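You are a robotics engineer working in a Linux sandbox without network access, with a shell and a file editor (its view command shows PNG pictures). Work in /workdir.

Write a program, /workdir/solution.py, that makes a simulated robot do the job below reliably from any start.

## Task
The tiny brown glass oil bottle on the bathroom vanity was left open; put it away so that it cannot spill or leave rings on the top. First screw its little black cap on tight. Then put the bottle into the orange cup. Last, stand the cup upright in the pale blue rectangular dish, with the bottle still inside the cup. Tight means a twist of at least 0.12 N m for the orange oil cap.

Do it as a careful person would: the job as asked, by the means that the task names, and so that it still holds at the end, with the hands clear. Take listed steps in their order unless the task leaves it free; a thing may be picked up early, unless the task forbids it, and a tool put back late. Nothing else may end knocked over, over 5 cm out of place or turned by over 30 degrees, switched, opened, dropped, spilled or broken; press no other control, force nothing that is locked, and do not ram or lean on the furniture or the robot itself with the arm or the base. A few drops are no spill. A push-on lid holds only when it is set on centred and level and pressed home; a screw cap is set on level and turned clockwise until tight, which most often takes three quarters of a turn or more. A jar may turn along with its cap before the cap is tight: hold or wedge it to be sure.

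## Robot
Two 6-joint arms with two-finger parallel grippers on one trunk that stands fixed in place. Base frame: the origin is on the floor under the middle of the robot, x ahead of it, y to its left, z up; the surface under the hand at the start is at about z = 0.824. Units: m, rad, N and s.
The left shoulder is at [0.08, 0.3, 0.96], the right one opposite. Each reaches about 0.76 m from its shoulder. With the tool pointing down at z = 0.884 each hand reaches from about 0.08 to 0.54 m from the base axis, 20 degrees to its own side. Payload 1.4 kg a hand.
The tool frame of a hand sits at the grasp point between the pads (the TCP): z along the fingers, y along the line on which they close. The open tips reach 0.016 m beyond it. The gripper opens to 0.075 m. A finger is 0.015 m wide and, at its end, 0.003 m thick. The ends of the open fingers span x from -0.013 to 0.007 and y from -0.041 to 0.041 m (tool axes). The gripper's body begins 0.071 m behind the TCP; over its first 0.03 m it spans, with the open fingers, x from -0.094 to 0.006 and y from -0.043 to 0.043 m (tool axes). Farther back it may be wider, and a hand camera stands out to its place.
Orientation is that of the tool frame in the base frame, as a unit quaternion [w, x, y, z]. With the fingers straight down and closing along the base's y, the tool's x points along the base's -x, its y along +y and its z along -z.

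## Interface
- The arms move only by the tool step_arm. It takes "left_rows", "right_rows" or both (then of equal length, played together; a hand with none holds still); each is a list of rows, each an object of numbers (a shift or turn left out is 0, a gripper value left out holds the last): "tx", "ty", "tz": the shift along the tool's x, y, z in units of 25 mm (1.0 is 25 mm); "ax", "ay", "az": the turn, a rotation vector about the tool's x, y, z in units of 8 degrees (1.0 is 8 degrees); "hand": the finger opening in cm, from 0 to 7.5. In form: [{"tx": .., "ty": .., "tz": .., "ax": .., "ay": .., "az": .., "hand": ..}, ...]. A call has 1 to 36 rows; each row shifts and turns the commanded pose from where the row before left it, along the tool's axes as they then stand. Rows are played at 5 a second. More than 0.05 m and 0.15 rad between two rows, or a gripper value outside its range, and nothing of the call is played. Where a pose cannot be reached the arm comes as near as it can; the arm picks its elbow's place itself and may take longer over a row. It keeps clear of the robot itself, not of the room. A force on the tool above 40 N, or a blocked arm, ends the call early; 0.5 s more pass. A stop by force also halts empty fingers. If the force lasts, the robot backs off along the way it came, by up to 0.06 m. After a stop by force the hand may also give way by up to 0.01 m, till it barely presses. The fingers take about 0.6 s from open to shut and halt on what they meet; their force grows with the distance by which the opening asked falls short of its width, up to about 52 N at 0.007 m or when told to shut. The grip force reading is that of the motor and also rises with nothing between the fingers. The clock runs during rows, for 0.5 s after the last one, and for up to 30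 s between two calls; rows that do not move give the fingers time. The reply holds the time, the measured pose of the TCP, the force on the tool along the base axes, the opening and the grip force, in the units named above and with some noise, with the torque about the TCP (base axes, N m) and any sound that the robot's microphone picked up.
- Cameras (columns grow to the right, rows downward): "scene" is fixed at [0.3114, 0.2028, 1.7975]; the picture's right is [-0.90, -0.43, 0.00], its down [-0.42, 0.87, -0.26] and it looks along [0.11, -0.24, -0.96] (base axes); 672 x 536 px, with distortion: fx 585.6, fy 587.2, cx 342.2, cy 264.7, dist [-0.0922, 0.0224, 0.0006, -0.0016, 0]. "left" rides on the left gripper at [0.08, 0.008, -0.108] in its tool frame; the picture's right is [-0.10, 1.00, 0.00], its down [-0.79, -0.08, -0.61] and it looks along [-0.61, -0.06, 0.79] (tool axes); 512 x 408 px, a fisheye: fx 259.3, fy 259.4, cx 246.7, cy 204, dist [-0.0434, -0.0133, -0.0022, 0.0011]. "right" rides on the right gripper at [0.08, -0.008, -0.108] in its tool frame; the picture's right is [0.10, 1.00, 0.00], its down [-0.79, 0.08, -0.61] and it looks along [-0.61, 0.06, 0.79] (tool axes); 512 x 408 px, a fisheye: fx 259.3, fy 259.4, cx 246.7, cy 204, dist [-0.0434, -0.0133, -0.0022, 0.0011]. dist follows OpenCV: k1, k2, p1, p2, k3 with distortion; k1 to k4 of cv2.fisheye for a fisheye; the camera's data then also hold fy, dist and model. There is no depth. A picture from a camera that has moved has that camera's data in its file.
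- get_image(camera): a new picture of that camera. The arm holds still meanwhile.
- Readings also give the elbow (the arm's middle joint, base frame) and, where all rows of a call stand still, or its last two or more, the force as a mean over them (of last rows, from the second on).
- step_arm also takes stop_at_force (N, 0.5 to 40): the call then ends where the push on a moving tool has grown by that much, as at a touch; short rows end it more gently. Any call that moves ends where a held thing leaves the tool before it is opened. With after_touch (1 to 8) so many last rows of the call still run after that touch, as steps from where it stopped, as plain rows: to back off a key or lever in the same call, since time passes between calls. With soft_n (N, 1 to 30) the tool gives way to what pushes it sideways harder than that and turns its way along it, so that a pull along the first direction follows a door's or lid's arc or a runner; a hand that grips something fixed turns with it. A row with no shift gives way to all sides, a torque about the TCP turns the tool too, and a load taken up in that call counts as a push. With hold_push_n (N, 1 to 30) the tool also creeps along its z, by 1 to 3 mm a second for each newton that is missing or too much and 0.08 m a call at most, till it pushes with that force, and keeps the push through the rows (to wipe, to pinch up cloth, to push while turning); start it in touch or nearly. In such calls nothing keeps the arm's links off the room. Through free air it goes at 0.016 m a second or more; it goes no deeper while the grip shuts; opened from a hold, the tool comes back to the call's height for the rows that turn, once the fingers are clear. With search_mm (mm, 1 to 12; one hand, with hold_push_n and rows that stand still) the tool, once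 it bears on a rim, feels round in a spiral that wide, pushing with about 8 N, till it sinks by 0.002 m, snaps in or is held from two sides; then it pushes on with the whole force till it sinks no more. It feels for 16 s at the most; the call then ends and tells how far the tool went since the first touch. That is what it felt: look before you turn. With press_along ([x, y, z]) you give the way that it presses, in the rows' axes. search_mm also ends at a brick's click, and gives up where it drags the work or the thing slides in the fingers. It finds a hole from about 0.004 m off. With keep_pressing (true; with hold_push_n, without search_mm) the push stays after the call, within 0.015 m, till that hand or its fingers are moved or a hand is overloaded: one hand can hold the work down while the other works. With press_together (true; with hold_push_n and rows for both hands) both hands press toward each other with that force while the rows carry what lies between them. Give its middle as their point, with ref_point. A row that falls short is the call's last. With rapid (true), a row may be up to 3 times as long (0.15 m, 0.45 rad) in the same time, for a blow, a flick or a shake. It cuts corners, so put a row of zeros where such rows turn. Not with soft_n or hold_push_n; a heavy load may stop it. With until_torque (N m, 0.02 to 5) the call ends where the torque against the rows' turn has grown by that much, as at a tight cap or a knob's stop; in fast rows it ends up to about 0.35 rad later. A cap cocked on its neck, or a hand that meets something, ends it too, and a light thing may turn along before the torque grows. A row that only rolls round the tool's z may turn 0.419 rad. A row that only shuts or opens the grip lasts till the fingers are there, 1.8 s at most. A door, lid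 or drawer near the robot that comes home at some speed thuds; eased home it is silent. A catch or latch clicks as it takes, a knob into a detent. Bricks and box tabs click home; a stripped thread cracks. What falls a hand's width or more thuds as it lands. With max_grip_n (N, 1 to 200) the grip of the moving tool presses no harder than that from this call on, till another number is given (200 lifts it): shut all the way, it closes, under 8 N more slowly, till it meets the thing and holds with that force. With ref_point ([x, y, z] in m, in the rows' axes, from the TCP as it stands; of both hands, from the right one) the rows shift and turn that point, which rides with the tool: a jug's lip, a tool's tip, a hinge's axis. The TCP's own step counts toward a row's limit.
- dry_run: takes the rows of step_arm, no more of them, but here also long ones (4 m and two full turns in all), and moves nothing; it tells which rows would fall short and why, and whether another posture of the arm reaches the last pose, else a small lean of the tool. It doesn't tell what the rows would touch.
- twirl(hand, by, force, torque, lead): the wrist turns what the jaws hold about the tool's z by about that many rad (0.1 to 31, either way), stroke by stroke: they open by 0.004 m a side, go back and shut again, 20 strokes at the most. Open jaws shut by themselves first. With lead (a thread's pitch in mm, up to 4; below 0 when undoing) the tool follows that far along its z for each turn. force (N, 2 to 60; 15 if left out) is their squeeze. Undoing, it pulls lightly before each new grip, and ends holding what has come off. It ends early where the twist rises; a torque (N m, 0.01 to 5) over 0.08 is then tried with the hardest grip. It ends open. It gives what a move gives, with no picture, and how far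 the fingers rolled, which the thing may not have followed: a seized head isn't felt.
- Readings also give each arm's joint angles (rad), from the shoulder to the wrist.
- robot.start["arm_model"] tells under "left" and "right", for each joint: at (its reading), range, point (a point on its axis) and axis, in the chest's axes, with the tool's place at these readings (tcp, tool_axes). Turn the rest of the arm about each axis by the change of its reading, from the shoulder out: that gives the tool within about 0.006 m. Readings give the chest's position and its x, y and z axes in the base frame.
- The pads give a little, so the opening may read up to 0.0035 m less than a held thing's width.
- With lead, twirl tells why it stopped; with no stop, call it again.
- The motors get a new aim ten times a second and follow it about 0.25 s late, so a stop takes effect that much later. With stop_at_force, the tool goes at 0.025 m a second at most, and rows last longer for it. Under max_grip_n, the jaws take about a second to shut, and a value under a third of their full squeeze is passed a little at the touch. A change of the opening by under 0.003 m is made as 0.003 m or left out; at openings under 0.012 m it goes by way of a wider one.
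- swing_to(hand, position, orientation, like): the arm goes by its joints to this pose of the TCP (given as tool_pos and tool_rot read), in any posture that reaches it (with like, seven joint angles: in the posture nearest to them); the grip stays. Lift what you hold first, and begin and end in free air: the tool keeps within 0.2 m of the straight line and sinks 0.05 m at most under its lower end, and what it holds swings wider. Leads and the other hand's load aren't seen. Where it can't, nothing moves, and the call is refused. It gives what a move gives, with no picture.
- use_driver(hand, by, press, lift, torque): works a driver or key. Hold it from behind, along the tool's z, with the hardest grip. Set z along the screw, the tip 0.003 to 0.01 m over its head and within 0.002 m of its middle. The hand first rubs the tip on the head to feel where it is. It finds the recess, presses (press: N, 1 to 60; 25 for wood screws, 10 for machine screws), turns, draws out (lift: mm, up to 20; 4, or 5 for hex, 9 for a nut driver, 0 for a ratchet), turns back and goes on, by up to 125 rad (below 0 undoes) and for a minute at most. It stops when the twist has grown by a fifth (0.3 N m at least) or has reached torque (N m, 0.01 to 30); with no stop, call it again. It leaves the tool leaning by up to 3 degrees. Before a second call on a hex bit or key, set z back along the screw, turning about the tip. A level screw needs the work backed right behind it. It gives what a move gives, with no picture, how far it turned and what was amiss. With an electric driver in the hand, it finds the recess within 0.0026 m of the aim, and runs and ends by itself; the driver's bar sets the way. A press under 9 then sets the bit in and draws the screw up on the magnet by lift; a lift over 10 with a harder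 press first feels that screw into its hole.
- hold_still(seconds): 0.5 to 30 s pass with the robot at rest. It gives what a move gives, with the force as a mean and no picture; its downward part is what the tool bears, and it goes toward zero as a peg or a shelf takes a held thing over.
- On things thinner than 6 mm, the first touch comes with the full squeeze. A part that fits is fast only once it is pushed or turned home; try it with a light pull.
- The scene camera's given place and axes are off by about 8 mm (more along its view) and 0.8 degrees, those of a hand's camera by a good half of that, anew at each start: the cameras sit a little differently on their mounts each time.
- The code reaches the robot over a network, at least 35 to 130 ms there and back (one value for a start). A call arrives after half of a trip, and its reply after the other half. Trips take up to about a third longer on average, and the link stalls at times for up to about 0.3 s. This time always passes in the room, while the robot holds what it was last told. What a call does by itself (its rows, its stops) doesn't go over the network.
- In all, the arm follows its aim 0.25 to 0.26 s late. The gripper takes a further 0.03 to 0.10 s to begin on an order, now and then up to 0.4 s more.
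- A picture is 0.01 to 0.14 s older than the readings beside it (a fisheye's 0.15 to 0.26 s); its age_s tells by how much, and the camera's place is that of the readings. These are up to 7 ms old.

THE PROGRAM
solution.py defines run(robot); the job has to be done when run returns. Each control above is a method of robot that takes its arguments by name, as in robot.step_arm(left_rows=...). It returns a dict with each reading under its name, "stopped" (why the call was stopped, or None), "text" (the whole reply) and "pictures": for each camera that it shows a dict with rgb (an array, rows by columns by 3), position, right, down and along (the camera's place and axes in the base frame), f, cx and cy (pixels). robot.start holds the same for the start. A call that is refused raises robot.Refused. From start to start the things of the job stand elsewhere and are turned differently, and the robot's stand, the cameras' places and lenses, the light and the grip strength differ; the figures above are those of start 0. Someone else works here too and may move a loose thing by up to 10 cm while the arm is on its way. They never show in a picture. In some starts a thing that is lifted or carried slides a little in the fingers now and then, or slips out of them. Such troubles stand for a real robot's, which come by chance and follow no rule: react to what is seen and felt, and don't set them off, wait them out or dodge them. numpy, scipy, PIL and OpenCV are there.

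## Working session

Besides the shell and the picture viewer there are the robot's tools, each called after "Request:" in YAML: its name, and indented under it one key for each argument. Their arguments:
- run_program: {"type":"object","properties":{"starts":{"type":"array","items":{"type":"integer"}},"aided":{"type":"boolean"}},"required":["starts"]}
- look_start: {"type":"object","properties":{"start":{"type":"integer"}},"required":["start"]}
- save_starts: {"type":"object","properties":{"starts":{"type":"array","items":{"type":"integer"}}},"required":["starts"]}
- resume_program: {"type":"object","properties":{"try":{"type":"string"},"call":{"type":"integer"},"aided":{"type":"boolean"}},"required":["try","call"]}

Start 0 reads:
time: 0.0
left_tool_pos: [0.3982, 0.3017, 0.8859]
left_tool_rot: [0.003, 0.0, 1.0, -0.001]
left_wrist_force: [0.5, -0.2, 0.4]
left_ft_torque: [0.03, 0.02, -0.02]
left_width: 0.075
left_finger_force: 0.1
left_joint angles: [-0.005, 0.466, 0.0, 1.625, 1.047, 1.569, -0.005]
left_elbow: [0.1988, 0.3009, 1.1961]
right_tool_pos: [0.3897, -0.2234, 0.8856]
right_tool_rot: [0.006, -0.001, 1.0, -0.002]
right_wrist_force: [-0.5, 0.4, 0.0]
right_ft_torque: [0.02, 0.01, 0.01]
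right_width: 0.075
right_finger_force: 0.0
right_joint angles: [0.206, 0.457, 0.0, 1.635, 1.037, 1.578, 0.204]
right_elbow: [0.1941, -0.272, 1.1971]
chest position: [0.0, -0.0001, 0.9601]
chest axes: [[1.0, 0.0, 0.0], [0.0, 1.0, 0.0], [0.0, 0.0, 1.0]]
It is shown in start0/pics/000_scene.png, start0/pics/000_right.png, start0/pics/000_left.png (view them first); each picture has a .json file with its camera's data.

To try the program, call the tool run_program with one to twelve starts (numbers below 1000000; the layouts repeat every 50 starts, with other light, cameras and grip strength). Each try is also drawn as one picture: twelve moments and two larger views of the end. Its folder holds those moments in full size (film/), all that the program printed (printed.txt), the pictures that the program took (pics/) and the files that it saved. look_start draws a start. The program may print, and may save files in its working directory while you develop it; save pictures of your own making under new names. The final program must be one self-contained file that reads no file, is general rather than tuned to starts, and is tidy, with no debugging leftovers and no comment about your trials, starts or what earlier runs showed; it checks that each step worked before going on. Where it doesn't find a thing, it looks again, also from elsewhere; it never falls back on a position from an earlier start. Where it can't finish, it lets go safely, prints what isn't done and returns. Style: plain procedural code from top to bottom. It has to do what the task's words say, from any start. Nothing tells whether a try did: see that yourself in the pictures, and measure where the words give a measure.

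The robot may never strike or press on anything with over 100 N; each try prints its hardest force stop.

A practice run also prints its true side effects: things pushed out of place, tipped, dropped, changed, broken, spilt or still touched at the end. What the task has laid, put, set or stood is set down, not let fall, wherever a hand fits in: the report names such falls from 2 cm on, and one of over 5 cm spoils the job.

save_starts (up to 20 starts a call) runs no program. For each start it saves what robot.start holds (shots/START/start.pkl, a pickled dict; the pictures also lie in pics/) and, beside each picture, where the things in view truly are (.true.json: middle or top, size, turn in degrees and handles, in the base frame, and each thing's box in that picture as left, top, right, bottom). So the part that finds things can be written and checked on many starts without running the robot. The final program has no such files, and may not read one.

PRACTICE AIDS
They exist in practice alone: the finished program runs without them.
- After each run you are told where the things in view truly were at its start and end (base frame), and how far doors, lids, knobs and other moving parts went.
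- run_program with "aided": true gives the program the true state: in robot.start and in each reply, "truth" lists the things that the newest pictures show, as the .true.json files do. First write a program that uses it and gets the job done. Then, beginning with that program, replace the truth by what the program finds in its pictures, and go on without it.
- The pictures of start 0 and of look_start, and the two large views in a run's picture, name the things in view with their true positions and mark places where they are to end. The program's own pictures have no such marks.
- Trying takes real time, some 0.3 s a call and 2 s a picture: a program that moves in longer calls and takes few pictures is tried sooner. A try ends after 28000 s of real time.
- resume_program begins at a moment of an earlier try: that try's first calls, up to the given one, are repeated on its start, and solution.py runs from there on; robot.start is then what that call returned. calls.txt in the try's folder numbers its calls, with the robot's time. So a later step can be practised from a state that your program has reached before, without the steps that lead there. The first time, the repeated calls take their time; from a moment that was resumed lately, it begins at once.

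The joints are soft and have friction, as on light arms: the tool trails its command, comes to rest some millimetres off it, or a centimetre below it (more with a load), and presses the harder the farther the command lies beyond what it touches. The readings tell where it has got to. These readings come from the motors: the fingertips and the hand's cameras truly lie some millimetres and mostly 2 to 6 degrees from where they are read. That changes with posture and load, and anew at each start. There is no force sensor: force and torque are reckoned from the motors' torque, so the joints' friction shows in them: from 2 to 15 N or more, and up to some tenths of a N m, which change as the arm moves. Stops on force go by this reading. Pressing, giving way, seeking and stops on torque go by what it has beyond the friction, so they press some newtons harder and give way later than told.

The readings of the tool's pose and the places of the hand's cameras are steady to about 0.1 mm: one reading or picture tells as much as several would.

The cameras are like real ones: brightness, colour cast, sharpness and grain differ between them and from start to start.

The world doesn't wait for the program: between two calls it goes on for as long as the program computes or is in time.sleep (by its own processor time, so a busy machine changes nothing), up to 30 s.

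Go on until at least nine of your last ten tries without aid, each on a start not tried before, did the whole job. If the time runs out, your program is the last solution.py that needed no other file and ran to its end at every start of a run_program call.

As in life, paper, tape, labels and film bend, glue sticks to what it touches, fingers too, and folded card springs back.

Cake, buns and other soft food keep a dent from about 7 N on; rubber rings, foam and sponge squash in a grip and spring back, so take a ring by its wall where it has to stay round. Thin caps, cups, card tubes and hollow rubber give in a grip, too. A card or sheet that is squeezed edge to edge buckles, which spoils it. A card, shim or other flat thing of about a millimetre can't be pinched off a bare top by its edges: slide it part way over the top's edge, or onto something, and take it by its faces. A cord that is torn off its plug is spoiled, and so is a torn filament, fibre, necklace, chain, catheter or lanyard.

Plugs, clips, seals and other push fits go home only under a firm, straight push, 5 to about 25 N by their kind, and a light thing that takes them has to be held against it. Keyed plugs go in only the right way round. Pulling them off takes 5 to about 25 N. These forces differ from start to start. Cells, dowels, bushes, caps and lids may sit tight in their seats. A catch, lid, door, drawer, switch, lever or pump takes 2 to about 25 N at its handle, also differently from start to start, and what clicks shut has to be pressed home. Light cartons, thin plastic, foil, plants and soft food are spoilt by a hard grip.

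```bash
cd /workdir && ls -laR . | head -50 && cat start0/pics/*.json && nproc && free -g && python -V && pip list 2>/dev/null
```

```text
.:
total 16
drwxr-xr-x  4 agent agent 4096 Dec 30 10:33 .
drwxr-xr-x 22 root  root  4096 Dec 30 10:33 ..
drwxr-xr-x  2 agent agent 4096 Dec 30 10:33 pics
drwxr-xr-x  3 agent agent 4096 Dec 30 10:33 start0

./pics:
total 8
drwxr-xr-x 2 agent agent 4096 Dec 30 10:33 .
drwxr-xr-x 4 agent agent 4096 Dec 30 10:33 ..

./start0:
total 12
drwxr-xr-x 3 agent agent 4096 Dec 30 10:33 .
drwxr-xr-x 4 agent agent 4096 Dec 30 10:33 ..
drwxr-xr-x 2 agent agent 4096 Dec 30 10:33 pics

./start0/pics:
total 1224
drwxr-xr-x 2 agent agent   4096 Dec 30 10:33 .
drwxr-xr-x 3 agent agent   4096 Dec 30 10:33 ..
-rw-r--r-- 1 agent agent    276 Jan  1  1970 000_left.json
-rw-r--r-- 1 agent agent 339619 Jan  1  1970 000_left.png
-rw-r--r-- 1 agent agent    278 Jan  1  1970 000_right.json
-rw-r--r-- 1 agent agent 345796 Jan  1  1970 000_right.png
-rw-r--r-- 1 agent agent    276 Jan  1  1970 000_scene.json
-rw-r--r-- 1 agent agent 542987 Jan  1  1970 000_scene.png
{"position": [0.3187, 0.3101, 0.9936], "right": [0.0979, 0.9952, 0.0011], "down": [0.7839, -0.0778, 0.6159], "along": [0.613, -0.0595, -0.7878], "f": 259.3, "cx": 246.7, "cy": 204.0, "fy": 259.4, "dist": [-0.0434, -0.0133, -0.0022, 0.0011], "model": "fisheye", "age_s": 0.242}{"position": [0.3078, -0.2297, 0.9922], "right": [-0.0987, 0.9951, -0.0041], "down": [0.7795, 0.0799, 0.6213], "along": [0.6186, 0.0581, -0.7835], "f": 259.3, "cx": 246.7, "cy": 204.0, "fy": 259.4, "dist": [-0.0434, -0.0133, -0.0022, 0.0011], "model": "fisheye", "age_s": 0.189}{"position": [0.3114, 0.2028, 1.7975], "right": [-0.902, -0.4318, 0.0], "down": [-0.4167, 0.8704, -0.2624], "along": [0.1133, -0.2367, -0.965], "f": 585.6, "cx":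 342.2, "cy": 264.7, "fy": 587.2, "dist": [-0.0922, 0.0224, 0.0006, -0.0016, 0], "model": "radial", "age_s": 0.034}2
               total        used        free      shared  buff/cache   available
Mem:               3           0           3           0           0           3
Swap:              0           0           0
Python 3.13.15
```

View /workdir/start0/pics/000_scene.png

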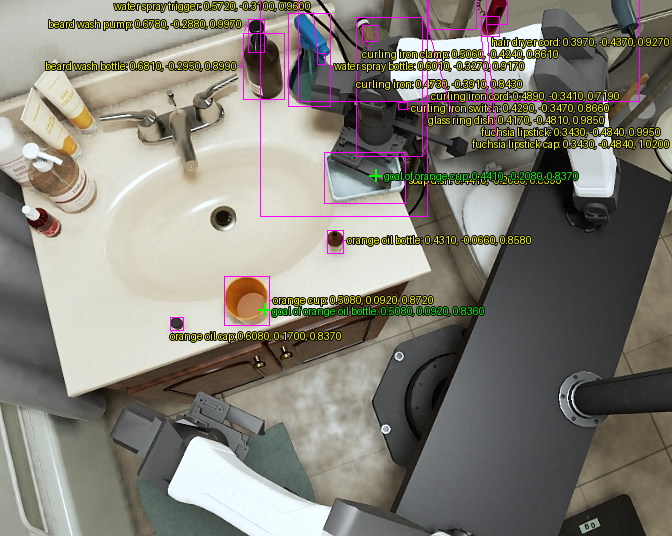

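View /workdir/start0/pics/000_right.png

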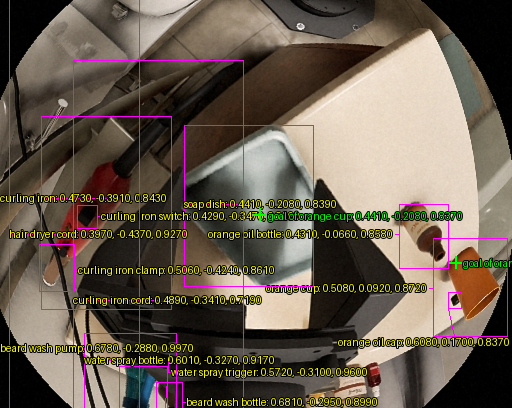

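View /workdir/start0/pics/000_left.png

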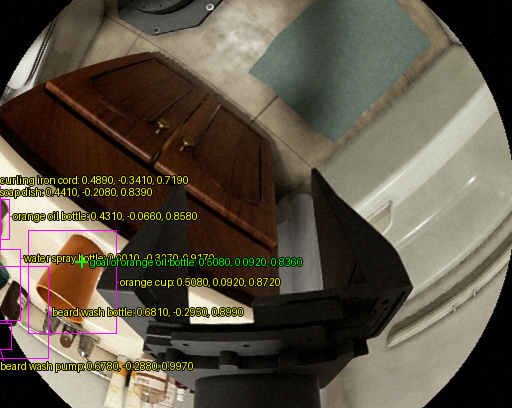

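Request:
save_starts:
  starts: [0,1,2,3,4,5,6,7,8,9,10,11,12,13,14,15,16,17,18,19]

```text
shots/0: start.pkl, pics/000_scene.true.json, pics/000_right.true.json, pics/000_left.true.json
shots/1: start.pkl, pics/000_scene.true.json, pics/000_right.true.json, pics/000_left.true.json
shots/2: start.pkl, pics/000_scene.true.json, pics/000_right.true.json, pics/000_left.true.json
shots/3: start.pkl, pics/000_scene.true.json, pics/000_right.true.json, pics/000_left.true.json
shots/4: start.pkl, pics/000_scene.true.json, pics/000_right.true.json, pics/000_left.true.json
shots/5: start.pkl, pics/000_scene.true.json, pics/000_right.true.json, pics/000_left.true.json
shots/6: start.pkl, pics/000_scene.true.json, pics/000_right.true.json, pics/000_left.true.json
shots/7: start.pkl, pics/000_scene.true.json, pics/000_right.true.json, pics/000_left.true.json
shots/8: start.pkl, pics/000_scene.true.json, pics/000_right.true.json, pics/000_left.true.json
shots/9: start.pkl, pics/000_scene.true.json, pics/000_right.true.json, pics/000_left.true.json
shots/10: start.pkl, pics/000_scene.true.json, pics/000_right.true.json, pics/000_left.true.json
shots/11: start.pkl, pics/000_scene.true.json, pics/000_right.true.json, pics/000_left.true.json
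shots/12: start.pkl, pics/000_scene.true.json, pics/000_right.true.json, pics/000_left.true.json
shots/13: start.pkl, pics/000_scene.true.json, pics/000_right.true.json, pics/000_left.true.json
shots/14: start.pkl, pics/000_scene.true.json, pics/000_right.true.json, pics/000_left.true.json
shots/15: start.pkl, pics/000_scene.true.json, pics/000_right.true.json, pics/000_left.true.json
shots/16: start.pkl, pics/000_scene.true.json, pics/000_right.true.json, pics/000_left.true.json
shots/17: start.pkl, pics/000_scene.true.json, pics/000_right.true.json, pics/000_left.true.json
shots/18: start.pkl, pics/000_scene.true.json, pics/000_right.true.json, pics/000_left.true.json
shots/19: start.pkl, pics/000_scene.true.json, pics/000_right.true.json, pics/000_left.true.json
```

```bash
cd /workdir && ls -R shots | head -30; ls pics | head; python -c "
import numpy, scipy, cv2, PIL; print(numpy.__version__, scipy.__version__, cv2.__version__, PIL.__version__)"; python -c "import matplotlib" ; python -c "import sklearn"; python -c "import torch"; which gcc g++ cc
```

```text
shots:
0
1
10
11
12
13
14
15
16
17
18
19
2
3
4
5
6
7
8
9

shots/0:
pics
start.pkl

shots/0/pics:
000_left.json
000_left.png
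000_left.true.json
2.3.5 1.16.1 4.12.0 12.3.0Traceback (most recent call last):
  File "<string>", line 1, in <module>
    import matplotlib
ModuleNotFoundError: No module named 'matplotlib'
Traceback (most recent call last):
  File "<string>", line 1, in <module>
    import sklearn
ModuleNotFoundError: No module named 'sklearn'
Traceback (most recent call last):
  File "<string>", line 1, in <module>
    import torch
ModuleNotFoundError: No module named 'torch'
which: no gcc in (/usr/local/sbin:/usr/local/bin:/usr/sbin:/usr/bin:/sbin:/bin)
which: no g++ in (/usr/local/sbin:/usr/local/bin:/usr/sbin:/usr/bin:/sbin:/bin)
which: no cc in (/usr/local/sbin:/usr/local/bin:/usr/sbin:/usr/bin:/sbin:/bin)
```

```bash
cd /workdir && cat shots/0/pics/000_scene.true.json; echo; python -c "
import pickle
d=pickle.load(open('shots/0/start.pkl','rb'))
for k,v in d.items():
    if k=='pictures':
        for c,p in v.items(): print(c,{a:(b.shape if a=='rgb' else b) for a,b in p.items()})
    else: print(k,repr(v))
"
```

```text
{"time_s": 0.0, "things": [{"name": "orange oil bottle", "centre": [0.431, -0.066, 0.858], "size": [0.028, 0.028, 0.059], "yaw": -34.0, "tilt": 0, "foot_top_z": [0.829, 0.888], "box": [327, 230, 343, 253]}, {"name": "orange cup", "centre": [0.508, 0.092, 0.872], "size": [0.068, 0.066, 0.085], "yaw": -11.0, "tilt": 0, "foot_top_z": [0.829, 0.914], "box": [224, 276, 269, 325]}, {"name": "soap dish", "centre": [0.441, -0.208, 0.839], "size": [0.13, 0.09, 0.02], "yaw": -143.0, "tilt": 0, "foot_top_z": [0.829, 0.849], "box": [324, 152, 405, 203]}, {"name": "curling iron switch", "centre": [0.429, -0.347, 0.866], "handles": [[0.429, -0.347, 0.868]], "moves": "slides", "axis": [0.71, -0.71, 0.0], "now": 0.0, "shut_open": [0.0, 0.012], "box": [398, 102, 407, 109]}, {"name":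 "curling iron", "centre": [0.473, -0.391, 0.843], "size": [0.303, 0.037, 0.037], "yaw": -45.0, "tilt": 0, "foot_top_z": [0.824, 0.861], "box": [356, 17, 422, 156]}, {"name": "water spray trigger", "centre": [0.572, -0.31, 0.96], "handles": [[0.568, -0.308, 0.952]], "moves": "turns", "axis": [-0.5, -0.87, 0.0], "pivot": [0.579, -0.314, 0.988], "now": -0.0, "shut_open": [0.0, 22.0], "box": [317, 53, 325, 64]}, {"name": "hair dryer cord", "centre": [0.397, -0.437, 0.927], "corners": [[0.672, -0.32, 1.136], [0.106, -0.55, 0.967], [0.117, -0.581, 0.987], [0.681, -0.334, 1.142]], "top_z": 1.142, "box": [298, -18, 639, 101]}, {"name": "curling iron cord", "centre": [0.489, -0.341, 0.719], "corners": [[0.679, -0.329, 1.064], [0.332, -0.242, 0.779], [0.332, -0.243, 0.767], [0.568, -0.425, 0.692]], "top_z": 1.066, "box": [260, -18, 427, 216]}, {"name": "curling iron clamp", "centre": [0.506, -0.424, 0.861], "handles": [[0.47, -0.388, 0.878]], "moves": "turns", "axis": [-0.71, -0.71, 0.0], "pivot": [0.489, -0.407, 0.857], "now": -0.0, "shut_open": [0.0, 20.0], "box": [362, 25, 377, 41]}, {"name": "water spray bottle", "centre": [0.601, -0.327, 0.917], "size": [0.087, 0.096, 0.177], "yaw": -120.0, "tilt": 0, "foot_top_z": [0.829, 1.006], "box": [288, 13, 330, 106]}, {"name": "orange oil cap", "centre": [0.608, 0.17, 0.837], "size": [0.019, 0.019, 0.016], "yaw": -45.0, "tilt": 0, "foot_top_z": [0.829, 0.845], "box": [170, 317, 183, 330]}, {"name": "glass ring dish", "centre": [0.417, -0.481, 0.985], "size": [0.084, 0.082, 0.029], "yaw": -45.0, "tilt": 0, "foot_top_z": [0.97, 0.999], "box": [428, -17, 476, 29]}, {"name": "fuchsia lipstick", "centre": [0.343, -0.484, 0.995], "size": [0.021, 0.021, 0.05], "yaw": -45.0, "tilt": 0, "foot_top_z": [0.97, 1.02], "box": [481, 16, 499, 36]},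 {"name": "fuchsia lipstick cap", "centre": [0.343, -0.484, 1.02], "size": [0.021, 0.021, 0.044], "yaw": -45.0, "tilt": 0, "foot_top_z": [0.998, 1.042], "box": [486, -5, 507, 24]}, {"name": "beard wash bottle", "centre": [0.681, -0.295, 0.899], "size": [0.062, 0.062, 0.141], "yaw": -155.0, "tilt": 0, "foot_top_z": [0.829, 0.97], "box": [243, 33, 284, 99]}, {"name": "beard wash pump", "centre": [0.678, -0.288, 0.997], "handles": [[0.681, -0.295, 1.005]], "moves": "slides", "axis": [0.0, 0.0, -1.0], "now": -0.0, "shut_open": [0.0, 0.014], "box": [248, 19, 264, 52]}]}
stopped None
text 'time: 0.0\nleft_tool_pos: [0.3982, 0.3017, 0.8859]\nleft_tool_rot: [0.003, 0.0, 1.0, -0.001]\nleft_wrist_force: [0.5, -0.2, 0.4]\nleft_ft_torque: [0.03, 0.02, -0.02]\nleft_width: 0.075\nleft_finger_force: 0.1\nleft_joint angles: [-0.005, 0.466, 0.0, 1.625, 1.047, 1.569, -0.005]\nleft_elbow: [0.1988, 0.3009, 1.1961]\nright_tool_pos: [0.3897, -0.2234, 0.8856]\nright_tool_rot: [0.006, -0.001, 1.0, -0.002]\nright_wrist_force: [-0.5, 0.4, 0.0]\nright_ft_torque: [0.02, 0.01, 0.01]\nright_width: 0.075\nright_finger_force: 0.0\nright_joint angles: [0.206, 0.457, 0.0, 1.635, 1.037, 1.578, 0.204]\nright_elbow: [0.1941, -0.272, 1.1971]\nchest position: [0.0, -0.0001, 0.9601]\nchest axes: [[1.0, 0.0, 0.0], [0.0, 1.0, 0.0], [0.0, 0.0, 1.0]]'
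time 0.0
left_tool_pos [0.3982, 0.3017, 0.8859]
left_tool_rot [0.003, 0.0, 1.0, -0.001]
left_wrist_force [0.5, -0.2, 0.4]
left_ft_torque [0.03, 0.02, -0.02]
left_width 0.075
left_finger_force 0.1
left_joint angles [-0.005, 0.466, 0.0, 1.625, 1.047, 1.569, -0.005]
left_elbow [0.1988, 0.3009, 1.1961]
right_tool_pos [0.3897, -0.2234, 0.8856]
right_tool_rot [0.006, -0.001, 1.0, -0.002]
right_wrist_force [-0.5, 0.4, 0.0]
right_ft_torque [0.02, 0.01, 0.01]
right_width 0.075
right_finger_force 0.0
right_joint angles [0.206, 0.457, 0.0, 1.635, 1.037, 1.578, 0.204]
right_elbow [0.1941, -0.272, 1.1971]
chest position [0.0, -0.0001, 0.9601]
chest axes [[1.0, 0.0, 0.0], [0.0, 1.0, 0.0], [0.0, 0.0, 1.0]]
scene {'position': array([0.3114, 0.2028, 1.7975]), 'right': array([-0.902 , -0.4318,  0.    ]), 'down': array([-0.4167,  0.8704, -0.2624]), 'along': array([ 0.1133, -0.2367, -0.965 ]), 'f': 585.6, 'cx': 342.2, 'cy': 264.7, 'fy': 587.2, 'dist': array([-0.0922,  0.0224,  0.0006, -0.0016,  0.    ]), 'model': 'radial', 'age_s': 0.034, 'rgb': (536, 672, 3)}
right {'position': array([ 0.3078, -0.2297,  0.9922]), 'right': array([-0.0987,  0.9951, -0.0041]), 'down': array([0.7795, 0.0799, 0.6213]), 'along': array([ 0.6186,  0.0581, -0.7835]), 'f': 259.3, 'cx': 246.7, 'cy': 204.0, 'fy': 259.4, 'dist': array([-0.0434, -0.0133, -0.0022,  0.0011]), 'model': 'fisheye', 'age_s': 0.189, 'rgb': (408, 512, 3)}
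left {'position': array([0.3187, 0.3101, 0.9936]), 'right': array([0.0979, 0.9952, 0.0011]), 'down': array([ 0.7839, -0.0778,  0.6159]), 'along': array([ 0.613 , -0.0595, -0.7878]), 'f': 259.3, 'cx': 246.7, 'cy': 204.0, 'fy': 259.4, 'dist': array([-0.0434, -0.0133, -0.0022,  0.0011]), 'model': 'fisheye', 'age_s': 0.242, 'rgb': (408, 512, 3)}
arm_model {'left': {'at': [-0.00454, 0.46583, 0.0, 1.62455, 1.0465, 1.56975, -0.00471], 'range': [[-2.58309, 3.01942], [-1.53589, 2.05949], [0.0, 0.0], [0.03491, 3.05433], [-1.53589, 1.53589], [0.03491, 3.10669], [-2.05949, 2.05949]], 'point': [[0.06, 0.3, -0.0409], [0.08, 0.3001, 0.0], [0.08, 0.3001, 0.0], [0.1986, 0.3006, 0.2359], [0.441, 0.3017, 0.1663], [0.4809, 0.3019, 0.0925], [0.4416, 0.3017, 0.057]], 'axis': [[0.0, 0.0, -1.0], [-0.0046, 1.0, 0.0], [0.0, 0.0, 0.0], [-0.0046, 1.0, 0.0], [-0.0046, 1.0, 0.0], [1.0, 0.0046, 0.0049], [-0.0049, 0.001, 1.0]], 'slides': [False, False, False, False, False, False, False], 'tcp': [0.3982, 0.3016, -0.0742], 'tool_axes': [[-1.0, 0.0002, -0.0049], [0.0002, 1.0, -0.001], [0.0049, -0.001, -1.0]]}, 'right': {'at': [0.20543, 0.45815, 0.0, 1.63555, 1.03707, 1.57743, 0.20403], 'range': [[-2.58309, 3.01942], [-1.53589, 2.05949], [0.0, 0.0], [0.03491, 3.05433], [-1.53589, 1.53589], [0.03491, 3.10669], [-2.05949, 2.05949]], 'point': [[0.06, -0.3, -0.0409], [0.0796, -0.2959, 0.0], [0.0796, -0.2959, 0.0], [0.1939, -0.2721, 0.2368], [0.431, -0.2227, 0.1664], [0.4705, -0.2145, 0.0929], [0.4322, -0.2227, 0.0571]], 'axis': [[0.0, 0.0, 1.0], [-0.204, 0.979, 0.0], [0.0, 0.0, 0.0], [-0.204, 0.979, 0.0], [-0.204, 0.979, 0.0], [-0.9789, -0.204, -0.0109], [0.012, -0.0043, -0.9999]], 'slides': [False, False, False, False, False, False, False], 'tcp': [0.3898, -0.2233, -0.0744], 'tool_axes': [[-0.9999, -0.0015, -0.012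], [-0.0014, 1.0, -0.0044], [0.012, -0.0043, -0.9999]]}}
```

Request:
save_starts:
  starts: [20,21,22,23,24,25,26,27,28,29]

```text
shots/20: start.pkl, pics/000_scene.true.json, pics/000_right.true.json, pics/000_left.true.json
shots/21: start.pkl, pics/000_scene.true.json, pics/000_right.true.json, pics/000_left.true.json
shots/22: start.pkl, pics/000_scene.true.json, pics/000_right.true.json, pics/000_left.true.json
shots/23: start.pkl, pics/000_scene.true.json, pics/000_right.true.json, pics/000_left.true.json
shots/24: start.pkl, pics/000_scene.true.json, pics/000_right.true.json, pics/000_left.true.json
shots/25: start.pkl, pics/000_scene.true.json, pics/000_right.true.json, pics/000_left.true.json
shots/26: start.pkl, pics/000_scene.true.json, pics/000_right.true.json, pics/000_left.true.json
shots/27: start.pkl, pics/000_scene.true.json, pics/000_right.true.json, pics/000_left.true.json
shots/28: start.pkl, pics/000_scene.true.json, pics/000_right.true.json, pics/000_left.true.json
shots/29: start.pkl, pics/000_scene.true.json, pics/000_right.true.json, pics/000_left.true.json
```

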